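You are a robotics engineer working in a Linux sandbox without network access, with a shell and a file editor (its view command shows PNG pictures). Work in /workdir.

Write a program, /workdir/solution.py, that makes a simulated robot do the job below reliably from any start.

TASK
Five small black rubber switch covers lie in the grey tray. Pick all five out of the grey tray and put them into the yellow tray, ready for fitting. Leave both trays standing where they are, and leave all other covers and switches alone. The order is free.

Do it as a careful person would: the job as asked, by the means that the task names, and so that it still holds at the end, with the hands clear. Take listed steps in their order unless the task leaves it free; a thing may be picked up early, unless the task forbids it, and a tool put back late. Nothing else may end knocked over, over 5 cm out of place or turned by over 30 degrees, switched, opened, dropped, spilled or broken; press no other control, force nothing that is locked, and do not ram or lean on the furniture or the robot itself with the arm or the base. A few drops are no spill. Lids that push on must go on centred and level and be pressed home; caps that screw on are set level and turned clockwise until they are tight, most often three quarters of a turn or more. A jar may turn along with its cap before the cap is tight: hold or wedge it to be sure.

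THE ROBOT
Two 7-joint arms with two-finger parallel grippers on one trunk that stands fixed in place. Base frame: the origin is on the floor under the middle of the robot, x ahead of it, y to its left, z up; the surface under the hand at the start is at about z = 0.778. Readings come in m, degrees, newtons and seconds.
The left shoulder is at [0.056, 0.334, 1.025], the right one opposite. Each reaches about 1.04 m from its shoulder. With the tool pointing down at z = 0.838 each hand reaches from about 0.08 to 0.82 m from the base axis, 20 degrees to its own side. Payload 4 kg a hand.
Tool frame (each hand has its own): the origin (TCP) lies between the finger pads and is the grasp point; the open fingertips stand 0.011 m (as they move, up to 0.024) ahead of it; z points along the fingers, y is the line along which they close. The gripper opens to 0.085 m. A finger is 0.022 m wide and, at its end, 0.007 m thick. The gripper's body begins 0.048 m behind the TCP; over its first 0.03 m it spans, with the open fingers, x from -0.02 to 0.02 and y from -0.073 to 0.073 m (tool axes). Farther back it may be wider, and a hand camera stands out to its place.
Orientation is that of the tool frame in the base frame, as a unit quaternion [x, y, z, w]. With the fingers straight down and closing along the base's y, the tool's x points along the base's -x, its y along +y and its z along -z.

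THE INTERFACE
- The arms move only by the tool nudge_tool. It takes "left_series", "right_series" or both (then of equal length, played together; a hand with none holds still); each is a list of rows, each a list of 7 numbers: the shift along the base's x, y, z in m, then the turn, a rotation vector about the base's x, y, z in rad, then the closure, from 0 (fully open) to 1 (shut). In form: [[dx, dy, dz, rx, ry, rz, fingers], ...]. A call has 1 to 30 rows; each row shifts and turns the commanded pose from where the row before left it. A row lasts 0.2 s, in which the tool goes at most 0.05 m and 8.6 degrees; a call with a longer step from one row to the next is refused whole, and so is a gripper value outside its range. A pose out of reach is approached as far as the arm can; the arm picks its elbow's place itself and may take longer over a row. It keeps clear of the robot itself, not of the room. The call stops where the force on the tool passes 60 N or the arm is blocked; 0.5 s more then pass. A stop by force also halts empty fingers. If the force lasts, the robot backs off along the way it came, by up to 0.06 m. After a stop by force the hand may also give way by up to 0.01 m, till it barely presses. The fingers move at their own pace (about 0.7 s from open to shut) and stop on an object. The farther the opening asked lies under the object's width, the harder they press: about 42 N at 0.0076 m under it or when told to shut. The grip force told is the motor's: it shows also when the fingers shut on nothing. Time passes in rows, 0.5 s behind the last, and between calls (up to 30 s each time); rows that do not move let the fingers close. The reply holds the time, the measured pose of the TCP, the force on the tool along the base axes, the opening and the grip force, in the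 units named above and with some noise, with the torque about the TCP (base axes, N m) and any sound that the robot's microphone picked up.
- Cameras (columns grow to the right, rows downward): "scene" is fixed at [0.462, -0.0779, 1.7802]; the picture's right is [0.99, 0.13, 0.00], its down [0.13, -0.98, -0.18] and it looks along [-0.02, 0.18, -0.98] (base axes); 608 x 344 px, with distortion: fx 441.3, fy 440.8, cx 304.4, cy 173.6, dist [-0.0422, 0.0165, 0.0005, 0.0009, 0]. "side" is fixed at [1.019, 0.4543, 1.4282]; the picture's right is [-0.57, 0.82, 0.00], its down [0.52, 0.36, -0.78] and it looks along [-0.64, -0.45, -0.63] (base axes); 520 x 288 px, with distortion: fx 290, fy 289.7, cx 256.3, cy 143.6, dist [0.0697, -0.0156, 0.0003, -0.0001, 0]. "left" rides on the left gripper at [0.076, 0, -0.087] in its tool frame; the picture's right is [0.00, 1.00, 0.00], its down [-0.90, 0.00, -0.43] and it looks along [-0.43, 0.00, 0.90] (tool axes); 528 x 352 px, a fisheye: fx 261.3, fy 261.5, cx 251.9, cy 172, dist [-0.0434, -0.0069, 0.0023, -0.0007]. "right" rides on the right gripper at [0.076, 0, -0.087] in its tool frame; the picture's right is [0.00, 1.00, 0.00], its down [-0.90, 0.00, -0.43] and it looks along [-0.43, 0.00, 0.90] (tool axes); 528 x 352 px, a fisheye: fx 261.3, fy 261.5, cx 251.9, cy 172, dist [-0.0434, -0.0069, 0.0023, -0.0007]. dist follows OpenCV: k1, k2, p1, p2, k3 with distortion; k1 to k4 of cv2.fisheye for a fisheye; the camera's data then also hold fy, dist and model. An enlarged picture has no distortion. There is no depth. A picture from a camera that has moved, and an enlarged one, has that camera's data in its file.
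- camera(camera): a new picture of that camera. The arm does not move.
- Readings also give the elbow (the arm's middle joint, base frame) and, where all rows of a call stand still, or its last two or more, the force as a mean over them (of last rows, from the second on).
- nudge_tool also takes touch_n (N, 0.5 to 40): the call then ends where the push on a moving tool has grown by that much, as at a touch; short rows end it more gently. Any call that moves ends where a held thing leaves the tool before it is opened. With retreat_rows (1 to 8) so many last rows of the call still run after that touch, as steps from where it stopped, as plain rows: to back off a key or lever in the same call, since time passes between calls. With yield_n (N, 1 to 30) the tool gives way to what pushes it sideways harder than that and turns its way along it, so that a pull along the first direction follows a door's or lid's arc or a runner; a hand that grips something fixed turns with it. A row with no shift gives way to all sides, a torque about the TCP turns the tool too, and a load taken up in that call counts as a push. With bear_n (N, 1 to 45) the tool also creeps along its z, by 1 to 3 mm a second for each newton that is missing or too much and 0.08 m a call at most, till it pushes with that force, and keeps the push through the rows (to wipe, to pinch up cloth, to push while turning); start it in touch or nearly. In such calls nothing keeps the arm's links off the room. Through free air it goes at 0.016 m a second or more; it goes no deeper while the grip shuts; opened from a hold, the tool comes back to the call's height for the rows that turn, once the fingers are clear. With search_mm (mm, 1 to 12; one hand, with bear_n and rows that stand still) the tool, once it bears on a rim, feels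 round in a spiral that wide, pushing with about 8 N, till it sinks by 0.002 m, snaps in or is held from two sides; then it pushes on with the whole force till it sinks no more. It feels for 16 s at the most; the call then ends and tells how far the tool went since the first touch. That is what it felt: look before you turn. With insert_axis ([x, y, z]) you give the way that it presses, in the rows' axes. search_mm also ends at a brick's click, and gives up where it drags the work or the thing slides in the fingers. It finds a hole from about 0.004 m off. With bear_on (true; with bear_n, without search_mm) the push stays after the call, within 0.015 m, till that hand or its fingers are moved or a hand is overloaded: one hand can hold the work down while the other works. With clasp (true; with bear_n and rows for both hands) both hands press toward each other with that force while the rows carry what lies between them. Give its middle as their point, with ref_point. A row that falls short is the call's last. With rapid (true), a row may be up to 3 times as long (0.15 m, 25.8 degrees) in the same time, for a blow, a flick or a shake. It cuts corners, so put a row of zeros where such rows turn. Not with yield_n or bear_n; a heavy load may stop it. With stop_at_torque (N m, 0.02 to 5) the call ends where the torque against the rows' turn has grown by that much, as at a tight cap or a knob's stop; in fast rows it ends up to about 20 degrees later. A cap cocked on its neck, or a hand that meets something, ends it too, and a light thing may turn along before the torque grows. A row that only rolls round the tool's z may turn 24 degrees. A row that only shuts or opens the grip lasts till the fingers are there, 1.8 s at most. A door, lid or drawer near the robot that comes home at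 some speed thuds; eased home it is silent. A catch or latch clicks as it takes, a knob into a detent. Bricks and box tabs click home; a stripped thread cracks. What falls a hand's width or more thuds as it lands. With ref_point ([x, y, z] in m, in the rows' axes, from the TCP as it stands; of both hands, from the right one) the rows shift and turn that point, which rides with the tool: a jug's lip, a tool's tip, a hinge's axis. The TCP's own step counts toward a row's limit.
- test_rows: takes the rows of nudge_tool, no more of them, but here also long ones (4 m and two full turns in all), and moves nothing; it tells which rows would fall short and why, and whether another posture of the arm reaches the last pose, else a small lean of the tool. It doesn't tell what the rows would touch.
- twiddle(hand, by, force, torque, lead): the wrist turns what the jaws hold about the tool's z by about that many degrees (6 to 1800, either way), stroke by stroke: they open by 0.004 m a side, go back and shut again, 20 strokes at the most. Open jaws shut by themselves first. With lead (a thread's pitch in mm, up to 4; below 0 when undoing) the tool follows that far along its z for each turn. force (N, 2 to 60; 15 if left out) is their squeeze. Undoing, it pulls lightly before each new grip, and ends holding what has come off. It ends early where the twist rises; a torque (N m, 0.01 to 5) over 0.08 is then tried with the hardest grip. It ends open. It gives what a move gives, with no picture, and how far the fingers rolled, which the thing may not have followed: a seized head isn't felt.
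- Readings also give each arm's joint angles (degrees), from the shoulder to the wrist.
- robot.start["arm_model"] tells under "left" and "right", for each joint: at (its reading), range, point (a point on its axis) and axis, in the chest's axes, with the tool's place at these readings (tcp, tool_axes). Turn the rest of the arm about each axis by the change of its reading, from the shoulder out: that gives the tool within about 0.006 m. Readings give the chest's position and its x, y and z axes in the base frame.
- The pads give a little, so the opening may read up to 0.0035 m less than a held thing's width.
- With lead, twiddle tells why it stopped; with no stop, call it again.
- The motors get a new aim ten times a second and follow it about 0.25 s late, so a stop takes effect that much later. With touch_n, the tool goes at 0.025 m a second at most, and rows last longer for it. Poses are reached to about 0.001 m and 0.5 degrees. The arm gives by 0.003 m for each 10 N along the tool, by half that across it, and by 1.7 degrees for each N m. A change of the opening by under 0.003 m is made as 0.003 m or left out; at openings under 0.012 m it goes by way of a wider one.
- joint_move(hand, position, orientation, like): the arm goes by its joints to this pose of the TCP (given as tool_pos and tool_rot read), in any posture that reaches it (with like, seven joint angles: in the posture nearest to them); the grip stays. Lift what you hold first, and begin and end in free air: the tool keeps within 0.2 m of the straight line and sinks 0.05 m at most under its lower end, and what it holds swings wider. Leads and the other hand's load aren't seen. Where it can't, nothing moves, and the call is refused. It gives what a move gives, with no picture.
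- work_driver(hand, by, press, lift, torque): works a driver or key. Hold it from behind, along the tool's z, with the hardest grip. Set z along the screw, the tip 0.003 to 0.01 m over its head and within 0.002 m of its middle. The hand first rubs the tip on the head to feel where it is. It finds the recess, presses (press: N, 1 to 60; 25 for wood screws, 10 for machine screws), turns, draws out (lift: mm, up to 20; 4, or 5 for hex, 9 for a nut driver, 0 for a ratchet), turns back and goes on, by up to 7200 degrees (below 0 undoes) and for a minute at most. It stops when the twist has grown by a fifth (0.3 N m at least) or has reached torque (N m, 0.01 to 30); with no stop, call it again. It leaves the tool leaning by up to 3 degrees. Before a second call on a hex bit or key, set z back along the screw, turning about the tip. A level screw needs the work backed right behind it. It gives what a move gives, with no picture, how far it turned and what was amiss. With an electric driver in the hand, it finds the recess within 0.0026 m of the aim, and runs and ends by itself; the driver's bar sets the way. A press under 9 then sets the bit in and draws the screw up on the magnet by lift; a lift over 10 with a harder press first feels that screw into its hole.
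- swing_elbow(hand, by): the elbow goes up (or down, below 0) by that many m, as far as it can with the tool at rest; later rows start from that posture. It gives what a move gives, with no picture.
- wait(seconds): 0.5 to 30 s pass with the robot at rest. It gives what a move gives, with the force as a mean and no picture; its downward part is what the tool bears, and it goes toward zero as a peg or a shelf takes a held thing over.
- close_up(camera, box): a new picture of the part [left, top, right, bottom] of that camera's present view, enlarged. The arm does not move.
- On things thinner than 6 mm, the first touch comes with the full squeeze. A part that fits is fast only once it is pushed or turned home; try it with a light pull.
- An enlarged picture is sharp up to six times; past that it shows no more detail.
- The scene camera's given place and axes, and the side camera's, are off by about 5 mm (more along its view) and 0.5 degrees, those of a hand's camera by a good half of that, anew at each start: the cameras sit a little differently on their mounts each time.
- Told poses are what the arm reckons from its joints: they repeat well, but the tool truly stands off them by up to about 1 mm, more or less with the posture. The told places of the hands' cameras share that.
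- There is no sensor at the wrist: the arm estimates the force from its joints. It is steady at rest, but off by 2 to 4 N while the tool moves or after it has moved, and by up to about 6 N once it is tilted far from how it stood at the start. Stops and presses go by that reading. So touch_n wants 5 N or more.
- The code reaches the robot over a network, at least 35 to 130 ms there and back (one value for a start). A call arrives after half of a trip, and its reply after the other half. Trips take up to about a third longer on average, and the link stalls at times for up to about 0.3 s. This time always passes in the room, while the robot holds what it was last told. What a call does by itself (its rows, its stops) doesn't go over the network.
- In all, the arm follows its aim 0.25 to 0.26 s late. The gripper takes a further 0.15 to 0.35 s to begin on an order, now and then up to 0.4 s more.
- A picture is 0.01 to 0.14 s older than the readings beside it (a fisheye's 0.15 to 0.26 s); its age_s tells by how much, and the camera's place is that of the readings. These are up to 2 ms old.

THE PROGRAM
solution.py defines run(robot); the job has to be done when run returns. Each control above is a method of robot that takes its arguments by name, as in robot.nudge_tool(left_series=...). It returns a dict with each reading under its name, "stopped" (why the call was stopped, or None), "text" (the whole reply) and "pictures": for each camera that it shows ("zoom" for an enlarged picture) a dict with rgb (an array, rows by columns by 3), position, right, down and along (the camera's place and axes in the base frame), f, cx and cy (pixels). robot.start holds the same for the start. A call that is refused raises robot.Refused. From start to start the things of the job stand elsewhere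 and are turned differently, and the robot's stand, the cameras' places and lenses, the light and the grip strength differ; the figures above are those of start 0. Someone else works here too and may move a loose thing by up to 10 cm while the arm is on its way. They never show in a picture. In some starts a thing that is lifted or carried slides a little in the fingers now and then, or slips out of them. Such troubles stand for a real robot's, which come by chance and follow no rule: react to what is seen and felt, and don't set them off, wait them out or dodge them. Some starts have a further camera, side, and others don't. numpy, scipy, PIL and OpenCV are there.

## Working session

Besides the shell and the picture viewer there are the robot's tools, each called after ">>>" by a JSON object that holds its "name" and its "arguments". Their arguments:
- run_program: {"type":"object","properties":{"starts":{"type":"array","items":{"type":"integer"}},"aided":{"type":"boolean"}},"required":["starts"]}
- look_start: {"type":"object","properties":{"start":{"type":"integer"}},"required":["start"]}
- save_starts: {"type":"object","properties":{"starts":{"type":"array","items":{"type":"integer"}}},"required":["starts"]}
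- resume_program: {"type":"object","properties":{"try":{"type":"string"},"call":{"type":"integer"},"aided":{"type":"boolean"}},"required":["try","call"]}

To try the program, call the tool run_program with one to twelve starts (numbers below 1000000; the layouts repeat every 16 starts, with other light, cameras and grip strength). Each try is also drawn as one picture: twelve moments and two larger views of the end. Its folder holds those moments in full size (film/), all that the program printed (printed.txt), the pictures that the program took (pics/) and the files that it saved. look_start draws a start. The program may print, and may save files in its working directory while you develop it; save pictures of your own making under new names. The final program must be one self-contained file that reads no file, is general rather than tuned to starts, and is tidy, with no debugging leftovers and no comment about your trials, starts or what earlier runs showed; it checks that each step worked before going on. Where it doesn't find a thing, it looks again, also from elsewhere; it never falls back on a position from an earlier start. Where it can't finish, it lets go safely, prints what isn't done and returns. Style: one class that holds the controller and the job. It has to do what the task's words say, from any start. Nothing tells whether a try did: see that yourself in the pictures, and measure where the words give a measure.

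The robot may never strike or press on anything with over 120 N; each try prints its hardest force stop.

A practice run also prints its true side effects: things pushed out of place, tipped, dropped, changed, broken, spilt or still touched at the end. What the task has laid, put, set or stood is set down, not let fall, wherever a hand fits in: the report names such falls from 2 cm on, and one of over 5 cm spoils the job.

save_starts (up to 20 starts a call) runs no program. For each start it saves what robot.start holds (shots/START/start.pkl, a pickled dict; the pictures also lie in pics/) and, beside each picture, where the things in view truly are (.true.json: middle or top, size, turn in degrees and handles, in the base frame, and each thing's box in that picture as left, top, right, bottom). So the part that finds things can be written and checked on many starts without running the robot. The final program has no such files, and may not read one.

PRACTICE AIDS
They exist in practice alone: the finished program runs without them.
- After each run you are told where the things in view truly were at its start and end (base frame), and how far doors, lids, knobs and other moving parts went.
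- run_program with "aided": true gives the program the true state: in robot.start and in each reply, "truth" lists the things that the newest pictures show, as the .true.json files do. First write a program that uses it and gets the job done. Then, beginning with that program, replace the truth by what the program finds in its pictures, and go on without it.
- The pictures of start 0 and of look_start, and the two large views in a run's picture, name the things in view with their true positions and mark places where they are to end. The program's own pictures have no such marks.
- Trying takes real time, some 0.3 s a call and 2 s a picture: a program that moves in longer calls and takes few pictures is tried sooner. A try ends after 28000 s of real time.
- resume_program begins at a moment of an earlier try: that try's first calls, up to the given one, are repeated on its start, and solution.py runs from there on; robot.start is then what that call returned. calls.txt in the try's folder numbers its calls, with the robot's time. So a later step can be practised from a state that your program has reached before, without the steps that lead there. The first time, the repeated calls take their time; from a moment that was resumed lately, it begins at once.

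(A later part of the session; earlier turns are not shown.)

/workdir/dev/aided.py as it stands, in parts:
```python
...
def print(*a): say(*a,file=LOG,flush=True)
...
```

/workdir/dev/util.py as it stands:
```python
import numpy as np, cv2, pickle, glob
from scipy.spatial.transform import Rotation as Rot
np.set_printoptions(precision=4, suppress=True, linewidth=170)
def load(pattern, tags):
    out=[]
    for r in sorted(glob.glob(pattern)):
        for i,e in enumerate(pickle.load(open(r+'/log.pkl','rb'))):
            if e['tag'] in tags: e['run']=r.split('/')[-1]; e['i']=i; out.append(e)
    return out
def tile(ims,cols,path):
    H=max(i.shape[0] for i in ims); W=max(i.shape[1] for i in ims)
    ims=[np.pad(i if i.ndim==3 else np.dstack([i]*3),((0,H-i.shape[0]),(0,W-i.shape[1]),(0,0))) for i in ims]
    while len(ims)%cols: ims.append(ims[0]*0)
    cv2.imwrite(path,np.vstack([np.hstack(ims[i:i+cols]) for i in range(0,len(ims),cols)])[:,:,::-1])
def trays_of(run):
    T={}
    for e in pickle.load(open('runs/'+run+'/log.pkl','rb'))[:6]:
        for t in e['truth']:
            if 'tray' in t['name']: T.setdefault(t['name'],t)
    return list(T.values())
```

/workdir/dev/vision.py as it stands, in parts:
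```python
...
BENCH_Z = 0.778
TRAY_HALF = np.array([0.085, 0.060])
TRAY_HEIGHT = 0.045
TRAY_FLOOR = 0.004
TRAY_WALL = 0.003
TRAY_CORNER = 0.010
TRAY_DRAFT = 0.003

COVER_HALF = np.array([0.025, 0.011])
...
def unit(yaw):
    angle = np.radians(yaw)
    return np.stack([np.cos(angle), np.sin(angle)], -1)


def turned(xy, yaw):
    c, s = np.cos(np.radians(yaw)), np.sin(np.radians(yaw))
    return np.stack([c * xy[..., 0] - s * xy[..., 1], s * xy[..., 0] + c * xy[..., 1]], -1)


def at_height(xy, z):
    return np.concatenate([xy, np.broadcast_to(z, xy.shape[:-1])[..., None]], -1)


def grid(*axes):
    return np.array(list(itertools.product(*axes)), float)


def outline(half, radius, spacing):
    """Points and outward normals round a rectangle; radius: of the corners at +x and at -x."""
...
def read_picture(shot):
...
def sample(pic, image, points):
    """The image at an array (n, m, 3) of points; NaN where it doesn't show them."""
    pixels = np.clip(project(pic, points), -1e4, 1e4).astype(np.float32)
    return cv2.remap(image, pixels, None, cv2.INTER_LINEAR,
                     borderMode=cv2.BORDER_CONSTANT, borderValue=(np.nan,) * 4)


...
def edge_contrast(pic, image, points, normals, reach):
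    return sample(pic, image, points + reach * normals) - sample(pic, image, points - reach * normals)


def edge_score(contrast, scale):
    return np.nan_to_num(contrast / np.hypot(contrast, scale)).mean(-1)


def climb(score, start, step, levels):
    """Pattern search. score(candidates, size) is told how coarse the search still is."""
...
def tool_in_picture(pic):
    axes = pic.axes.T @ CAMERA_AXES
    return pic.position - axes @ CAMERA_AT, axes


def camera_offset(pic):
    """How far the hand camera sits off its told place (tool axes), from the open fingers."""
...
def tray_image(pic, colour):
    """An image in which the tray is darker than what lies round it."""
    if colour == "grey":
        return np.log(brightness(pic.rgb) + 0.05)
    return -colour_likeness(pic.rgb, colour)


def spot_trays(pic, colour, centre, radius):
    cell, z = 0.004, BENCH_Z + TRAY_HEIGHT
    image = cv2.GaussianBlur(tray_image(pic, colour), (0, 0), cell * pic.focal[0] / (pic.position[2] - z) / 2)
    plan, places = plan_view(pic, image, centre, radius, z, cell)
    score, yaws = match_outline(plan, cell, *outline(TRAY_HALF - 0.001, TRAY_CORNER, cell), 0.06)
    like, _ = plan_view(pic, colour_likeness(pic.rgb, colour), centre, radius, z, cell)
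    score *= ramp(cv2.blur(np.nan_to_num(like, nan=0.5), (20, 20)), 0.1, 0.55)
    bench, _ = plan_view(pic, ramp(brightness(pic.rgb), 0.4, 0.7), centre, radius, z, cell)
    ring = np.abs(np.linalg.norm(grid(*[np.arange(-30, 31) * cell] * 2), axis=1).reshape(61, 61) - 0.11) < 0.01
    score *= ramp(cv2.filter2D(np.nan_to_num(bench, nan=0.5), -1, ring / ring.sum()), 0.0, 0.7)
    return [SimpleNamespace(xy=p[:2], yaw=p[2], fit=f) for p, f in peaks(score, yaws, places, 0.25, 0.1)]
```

```bash
cd /workdir; cat >> dev/util.py <<'E'
_off={}
def calibrated(e):
    import vision as V
    if e['run'] not in _off:
        g=[x for x in pickle.load(open('runs/'+e['run']+'/log.pkl','rb')) if x['tag']=='greyz'][0]
        o,q=V.camera_offset(V.read_picture(g['pic'])); _off[e['run']]=o if q>0.8 else np.zeros(3)
    pic=V.read_picture(e['pic']); _,ax=V.tool_in_picture(pic); pic.position=pic.position+ax@_off[e['run']]
    return pic
E
cat > dev/v3.py <<'E'
import sys; sys.path.insert(0,'dev')
from util import *
from vision import *
ims=[]
L=[e for e in load('runs/007*',['greyz']) if e['i']==4]
acc=[];cov=[]
for e in L:
    pic=calibrated(e); t=[t for t in e['truth'] if 'grey' in t['name']][0]
    st=np.arange(-0.1,0.1,0.0002); xy=np.stack(np.meshgrid(st,st[150:-150]),-1)
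    acc.append(sample(pic,pic.rgb,at_height(turned(xy,t['yaw'])+t['centre'][:2],0.823)))
a=np.nan_to_num(np.mean(acc,0)); im=np.clip(a*300,0,255).astype(np.uint8)
for half,r in [(TRAY_HALF,0.010),(TRAY_HALF-0.003,0.007)]:
    P,N=outline(half,r,0.003)
    for p in P: cv2.circle(im,(round((p[0]+0.1)/0.0002),round((p[1]+0.07)/0.0002)),1,(255,0,0),-1)
tile([im],1,'dev/t.png')
E
python dev/v3.py
```

```text
(no output)
```

View /workdir/dev/t.png

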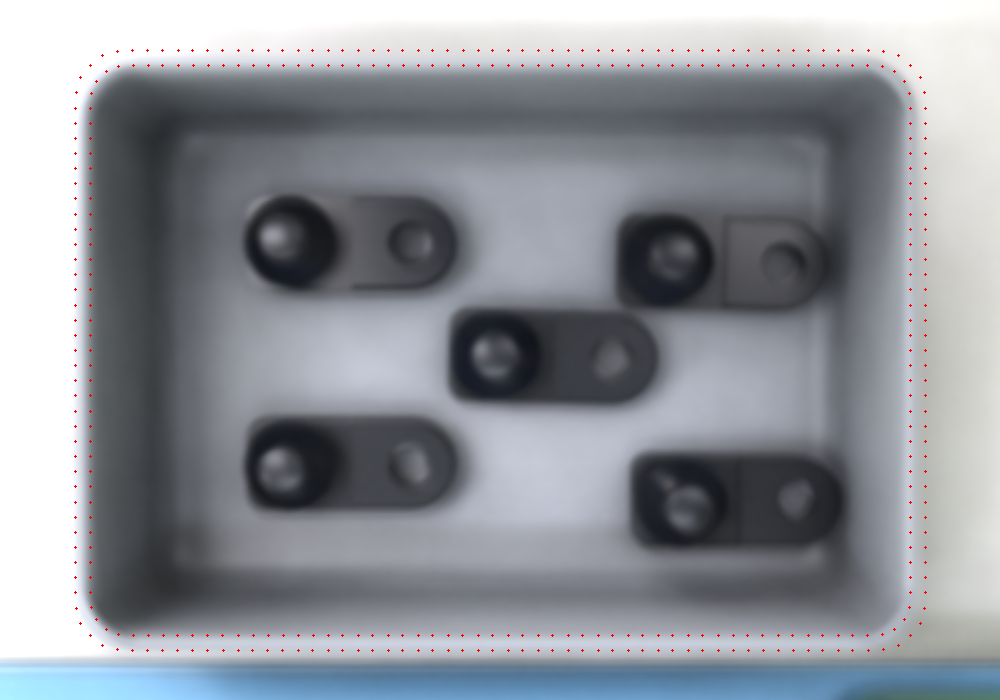

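```bash
cd /workdir; python - <<'E'
s=open('dev/vision.py').read()
s=s.replace("TRAY_CORNER = 0.010\nTRAY_DRAFT = 0.003\n","TRAY_CORNER = 0.012\n")
s+='''

def placed(poses, points):
    """Points of a thing's own frame at each of the poses (x, y, yaw): an array (poses, points, 2)."""
    return poses[:, None, :2] + turned(points[None], poses[:, None, 2])


def silhouette_contrast(pic, image, poses, points, normals, foot, top, reach):
    """Contrast across the silhouette of an upright shape: at its foot on the sides that face the camera."""
    xy, outward = placed(poses, points), turned(normals[None], poses[:, None, 2])
    facing = ((pic.position[:2] - xy) * outward).sum(-1) > 0
    return edge_contrast(pic, image, at_height(xy, np.where(facing, foot, top)), at_height(outward, 0.0), reach)


def fit_tray(pic, colour, guess):
    """The tray's pose from the edges of its rim, and the share of them that the picture bears out."""
    image = tray_image(pic, colour)
    points, normals = outline(TRAY_HALF, TRAY_CORNER, 0.004)
    insets = (0, TRAY_WALL) if colour == "grey" else (0,)

    def contrast(poses, reach):
        foot = poses[:, 3:]
        return np.mean([silhouette_contrast(pic, image, poses, points - inset * normals, normals,
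                                            foot + (TRAY_HEIGHT if inset else 0), foot + TRAY_HEIGHT, reach)
                        for inset in insets], 0)

    shifts = np.arange(-0.009, 0.0091, 0.003)
    trials = [*guess.xy, guess.yaw, BENCH_Z] + grid(shifts, shifts, np.arange(-6, 7, 2), [0])
    pose = trials[np.argmax(edge_score(contrast(trials, 0.003), 0.3))]
    pose, _ = climb(lambda p, size: edge_score(contrast(p, max(0.002 * size, 0.0008)), 0.3),
                    pose, [0.0015, 0.0015, 1.0, 0.0015], 4)
    found = contrast(pose[None], 0.0015)
    return SimpleNamespace(xy=pose[:2], yaw=pose[2], z=pose[3], fit=np.mean(found > 0.1), seen=np.mean(np.isfinite(found)))
'''
open('dev/vision.py','w').write(s)
E
cat > dev/t_fit.py <<'E'
import sys; sys.path.insert(0,'dev')
from util import *
from vision import *
import time
rng=np.random.default_rng(0)
for tag,col in [('greyz','grey'),('grey','grey'),('yellow0z','yellow'),('end','yellow'),('held','yellow')]:
    R=[];t0=time.time()
    for e in load('runs/007*',[tag]):
        t=[t for t in e['truth'] if col in t['name']]
        if not t: continue
        t=t[0]; pic=calibrated(e)
        g=SimpleNamespace(xy=t['centre'][:2]+rng.uniform(-.008,.008,2),yaw=t['yaw']+rng.uniform(-5,5))
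        f=fit_tray(pic,col,g)
        _,ax=tool_in_picture(pic); d=ax.T@np.r_[f.xy-t['centre'][:2],0]
        r=[d[0]*1000,d[1]*1000,f.yaw-t['yaw'],(f.z-t['foot_top_z'][0])*1000,f.fit,f.seen]; R.append(r)
        if np.hypot(r[0],r[1])>2.2 or abs(r[2])>1.5 or f.fit<0.5: print('  ',e['run'],e['i'],np.round(r,2))
    R=np.array(R); print(tag,len(R),'mean',R.mean(0).round(2),'sd',R.std(0).round(2),'minfit',R[:,4].min().round(2),(time.time()-t0)/len(R))
E
python dev/t_fit.py
```

```text
   007_start10 4 [ 0.3  -2.26 -0.22 -4.69  1.    1.  ]
   007_start12 4 [-1.23 -2.44  0.04 -4.31  1.    1.  ]
   007_start12 16 [-1.53 -2.37 -0.37 -3.75  1.    1.  ]
   007_start13 10 [ -0.96  -2.53   0.09 -11.25   0.95   1.  ]
   007_start15 10 [2.81 1.33 0.09 3.   0.58 1.  ]
   007_start15 13 [ 4.14  1.28 -0.12  2.62  0.7   1.  ]
   007_start15 16 [ 3.8   1.39 -0.1   1.69  0.74  1.  ]
   007_start3 4 [ 0.08 -2.8   0.03 -9.75  0.99  1.  ]
   007_start3 7 [ 0.13 -4.33  0.22 -8.62  0.97  1.  ]
   007_start3 10 [-0.57 -2.8   0.03 -5.06  1.    1.  ]
   007_start3 13 [-2.04 -1.1   0.02 -6.    0.96  1.  ]
   007_start3 16 [-0.51 -3.41 -0.   -4.5   0.99  1.  ]
   007_start3 21 [-2.29 -1.17 -0.42 -5.44  0.91  1.  ]
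   007_start4 7 [-1.52 -1.76  0.11 -5.81  1.    1.  ]
   007_start4 10 [-2.51 -2.74  0.36 -5.62  1.    1.  ]
   007_start4 13 [4.14 4.22 0.04 3.   0.67 1.  ]
   007_start4 23 [1.42 1.72 0.32 6.   0.63 1.  ]
   007_start5 10 [ 1.78 -1.83  0.54 -6.56  0.82  1.  ]
   007_start7 4 [  2.41  -1.24  -0.21 -10.87   0.97   1.  ]
   007_start7 10 [-5.92  3.6  -1.73  1.87  0.46  1.  ]
   007_start7 13 [ 5.23  4.24 -0.22  3.56  0.57  1.  ]
   007_start8 13 [-1.9  -3.81  0.28 -4.5   1.    1.  ]
   007_start8 16 [ 4.89 -0.    0.02  2.06  0.66  1.  ]
greyz 53 mean [ 0.27 -0.97  0.06 -5.43  0.91  1.  ] sd [1.91 1.75 0.33 4.47 0.15 0.  ] minfit 0.46 0.09294248976797428
   007_start10 3 [ 1.63 -1.89 -0.33 -4.69  1.    1.  ]
   007_start13 3 [  0.94  -5.05   0.26 -11.25   0.99   1.  ]
   007_start15 3 [-0.83 -2.58 -0.06 -5.62  1.    1.  ]
   007_start3 3 [ 8.68 -3.65  0.2  -4.12  0.74  1.  ]
   007_start4 3 [4.77 1.33 0.05 4.12 0.72 1.  ]
   007_start7 3 [10.92 -2.52 -0.08 -5.25  0.68  1.  ]
   007_start8 3 [  0.65  -6.51  -0.01 -12.37   0.97   1.  ]
grey 10 mean [ 2.76 -2.53  0.03 -5.74  0.91  1.  ] sd [3.84 2.05 0.16 4.2  0.13 0.  ] minfit 0.68 0.0820267915725708
yellow0z 10 mean [ 0.74 -0.02 -0.06 -1.11  0.99  1.  ] sd [0.64 0.77 0.27 0.41 0.01 0.  ] minfit 0.98 0.04705183506011963
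   007_start7 19 [-0.74  2.13 -0.1  -1.13  1.    1.  ]
end 10 mean [ 0.23  0.26 -0.1  -1.44  0.99  1.  ] sd [0.71 0.96 0.26 0.59 0.01 0.  ] minfit 0.97 0.044937515258789064
   007_start10 9 [-2.23 -0.16 -0.14 -0.94  0.65  1.  ]
   007_start12 6 [-3.16 -1.01 -0.96 -2.62  0.63  1.  ]
   007_start12 15 [-0.66 -0.3  -0.43 -0.56  0.48  0.85]
   007_start15 15 [-2.52 -0.21 -0.87 -0.75  0.59  1.  ]
   007_start3 18 [-0.7   2.62  1.49 -2.44  0.99  1.  ]
   007_start5 18 [ 0.03  2.41 -0.29  2.25  0.73  1.  ]
   007_start6 9 [-2.3   0.14 -0.11 -1.31  0.54  1.  ]
   007_start6 18 [-2.63 -0.9   0.76 -3.19  0.74  1.  ]
   007_start7 6 [-2.28 -1.81  0.2  -1.12  0.63  1.  ]
   007_start7 9 [-3.1  -1.09 -0.06 -1.87  0.61  0.75]
   007_start7 12 [-3.6  -2.61 -1.1  -1.69  0.56  1.  ]
   007_start7 18 [-1.37  2.27 -0.37 -1.69  0.77  1.  ]
   007_start8 12 [-0.91 -2.49 -0.34 -2.81  0.66  1.  ]
held 50 mean [-0.41 -0.32 -0.07 -1.87  0.66  0.91] sd [1.45 1.19 0.59 0.96 0.1  0.12] minfit 0.48 0.042892675399780276
```

```bash
cd /workdir; cat > dev/v4.py <<'E'
import sys; sys.path.insert(0,'dev')
from util import *
from vision import *
L=[e for e in load('runs/007*',['greyz']) if e['i']==4]
d=np.arange(-0.012,0.0121,0.0002)
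ims=[]
for side in range(4):
    im=np.full((420,len(d)*4,3),255,np.uint8)
    for x in (-0.003,0): cv2.line(im,(round((x+0.012)/0.0002*4),0),(round((x+0.012)/0.0002*4),420),(0,0,0),1)
    for k,e in enumerate(L):
        pic=calibrated(e); t=[t for t in e['truth'] if 'grey' in t['name']][0]
        n=unit(90.*side); tt=unit(90.*side+90); h=TRAY_HALF[side%2]
        xy=(h+d)[None,:,None]*n+np.linspace(-0.035,0.035,30)[:,None,None]*tt
        v=np.nanmean(sample(pic,tray_image(pic,'grey'),at_height(turned(xy,t['yaw'])+t['centre'][:2],0.823)),0)
        pts=np.c_[np.arange(len(d))*4,40-v*280].astype(np.int32)
        cv2.polylines(im,[pts],False,tuple(int(c) for c in np.random.default_rng(k).integers(0,220,3)),1)
    ims.append(im)
tile(ims,2,'dev/t.png')
E
python dev/v4.py
```

```text
(no output)
```

View /workdir/dev/t.png

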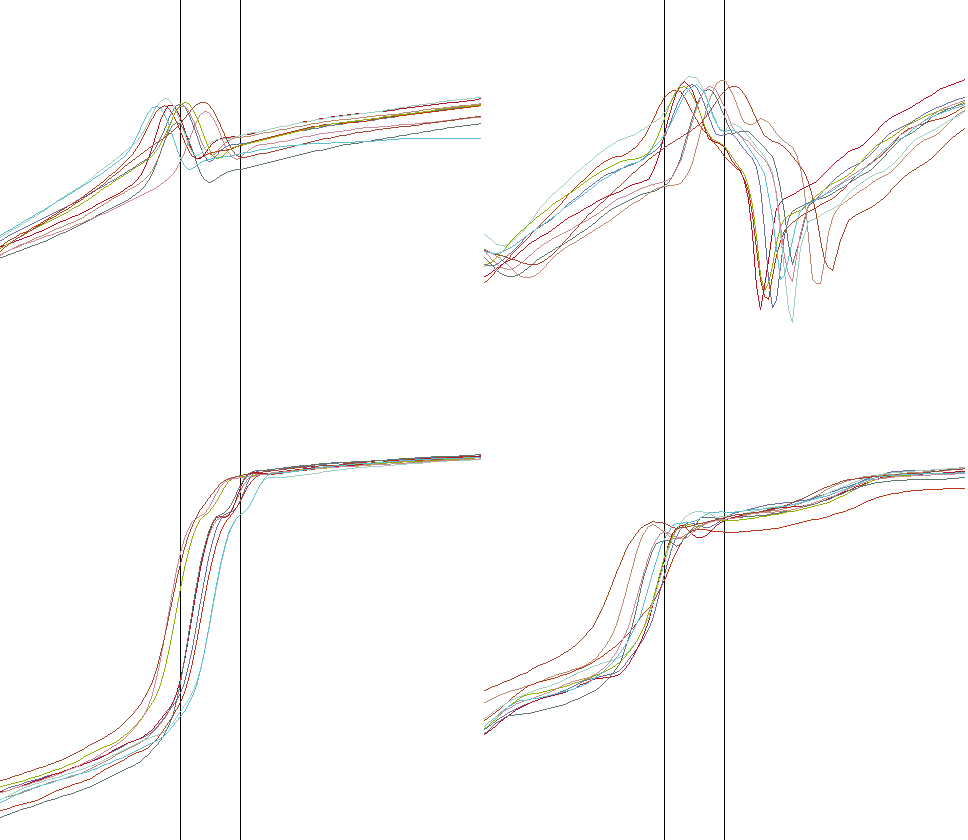

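```bash
cd /workdir; python - <<'E'
s=open('dev/vision.py').read()
s=s[:s.index('def fit_tray')]
s+='''def fit_tray(pic, colour, guess):
    """The tray's pose from the edge of its rim, and the share of that edge that the picture bears out."""
    image = tray_image(pic, colour)
    inset, foot = (TRAY_WALL, RIM_Z) if colour == "grey" else (0.0, BENCH_Z)
    points, normals = outline(TRAY_HALF - inset, TRAY_CORNER - inset, 0.004)

    def contrast(poses, reach):
        return silhouette_contrast(pic, image, poses, points, normals, foot, RIM_Z, reach)

    shifts = np.arange(-0.009, 0.0091, 0.0015)
    trials = [*guess.xy, guess.yaw] + grid(shifts, shifts, np.arange(-6, 6.1, 1.5))
    pose = trials[np.argmax(edge_score(contrast(trials, 0.0015), 0.15))]
    pose, _ = climb(lambda p, size: edge_score(contrast(p, 0.001), 0.25), pose, [0.001, 0.001, 0.7], 3)
    found = contrast(pose[None], 0.0012)
    return SimpleNamespace(xy=pose[:2], yaw=pose[2], fit=np.mean(found > 0.07), seen=np.mean(np.isfinite(found)))
'''
s=s.replace("TRAY_HEIGHT = 0.045\n","RIM_Z = 0.823\n").replace("BENCH_Z + TRAY_HEIGHT","RIM_Z")
open('dev/vision.py','w').write(s)
E
sed -i "s/(f.z-t\['foot_top_z'\]\[0\])\*1000/0/" dev/t_fit.py; python dev/t_fit.py
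```

```text
   007_start10 13 [3.05 0.69 0.05 0.   1.   1.  ]
   007_start10 16 [ 2.54  0.17 -0.    0.    1.    1.  ]
   007_start3 7 [ 0.52 -2.7   0.22  0.    1.    1.  ]
   007_start3 16 [ 1.05 -2.17 -0.    0.    1.    1.  ]
   007_start4 23 [-1.12 -2.67 -0.1   0.    1.    1.  ]
   007_start5 16 [ 2.2  -0.07 -0.01  0.    1.    1.  ]
   007_start6 7 [ 2.14 -0.73  0.17  0.    1.    1.  ]
   007_start7 4 [ 2.24  0.   -0.08  0.    1.    1.  ]
   007_start7 7 [0.69 2.18 0.08 0.   1.   1.  ]
   007_start8 10 [ 0.4  -2.3   0.46  0.    1.    1.  ]
   007_start8 13 [-0.48 -2.53  0.18  0.    1.    1.  ]
   007_start8 16 [ 0.4  -2.57  0.12  0.    1.    1.  ]
greyz 53 mean [ 0.43 -0.81  0.1   0.    1.    1.  ] sd [0.99 0.99 0.21 0.   0.   0.  ] minfit 1.0 0.08016519276600964
   007_start10 3 [ 3.01 -0.75 -0.25  0.    1.    1.  ]
   007_start3 3 [ 0.43 -2.63  0.    0.    1.    1.  ]
   007_start7 3 [ 2.96 -1.53 -0.15  0.    0.94  1.  ]
   007_start8 3 [ 0.7  -2.58  0.16  0.    1.    1.  ]
grey 10 mean [ 1.29 -1.36  0.03  0.    0.99  1.  ] sd [1.06 0.8  0.16 0.   0.02 0.  ] minfit 0.94 0.05616824626922608
yellow0z 10 mean [ 0.76 -0.04 -0.09  0.    0.99  1.  ] sd [0.67 0.75 0.28 0.   0.01 0.  ] minfit 0.98 0.06831438541412353
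end 10 mean [ 0.21  0.27 -0.1   0.    0.99  1.  ] sd [0.68 0.92 0.26 0.   0.01 0.  ] minfit 0.97 0.06708061695098877
   007_start10 6 [ 3.89  1.45 -0.77  0.    0.61  0.74]
   007_start10 12 [ 2.68  0.86 -0.43  0.    0.61  0.74]
   007_start10 18 [ 1.51 -2.2  -0.45  0.    0.79  1.  ]
   007_start12 6 [-2.35 -1.98 -1.61  0.    0.58  1.  ]
   007_start12 15 [-0.58 -0.12 -0.56  0.    0.49  0.85]
   007_start13 9 [ 2.18  0.43 -0.24  0.    0.67  0.74]
   007_start13 15 [ 2.86 -0.63  0.06  0.    0.65  0.74]
   007_start15 6 [2.49 0.7  0.55 0.   0.64 0.73]
   007_start15 9 [-2.68  0.5   0.14  0.    0.54  1.  ]
   007_start15 18 [ 2.55 -0.11  0.3   0.    0.82  1.  ]
   007_start3 6 [-0.37 -2.81 -0.18  0.    0.48  1.  ]
   007_start3 9 [ 4.18 -0.31 -0.44  0.    0.66  0.74]
   007_start3 15 [ 1.35 -2.01 -0.06  0.    0.69  0.78]
   007_start4 6 [ 2.43 -1.43  0.28  0.    0.65  0.73]
   007_start4 9 [-2.14 -1.49 -0.2   0.    0.55  1.  ]
   007_start4 20 [-3.35 -1.49 -0.13  0.    0.54  1.  ]
   007_start5 9 [ 2.38  0.28 -0.56  0.    0.61  0.73]
   007_start5 15 [ 2.39 -1.13 -0.09  0.    0.63  0.74]
   007_start5 18 [-1.51  5.95 -0.69  0.    0.71  1.  ]
   007_start6 9 [-2.29 -0.62 -0.49  0.    0.52  1.  ]
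   007_start6 18 [-2.46 -1.24  0.43  0.    0.68  1.  ]
   007_start7 6 [-1.79 -1.85  0.27  0.    0.58  1.  ]
   007_start7 12 [-3.02 -1.59 -0.25  0.    0.54  1.  ]
   007_start7 15 [ 2.19 -2.18 -0.09  0.    0.65  0.77]
   007_start8 6 [ 1.39 -2.72 -0.11  0.    0.58  1.  ]
   007_start8 9 [ 2.87  0.52 -0.04  0.    0.63  0.73]
   007_start8 18 [-2.18 -1.32 -0.57  0.    0.7   1.  ]
held 50 mean [ 0.24 -0.38 -0.12  0.    0.64  0.91] sd [1.91 1.42 0.48 0.   0.09 0.12] minfit 0.48 0.0631913948059082
```

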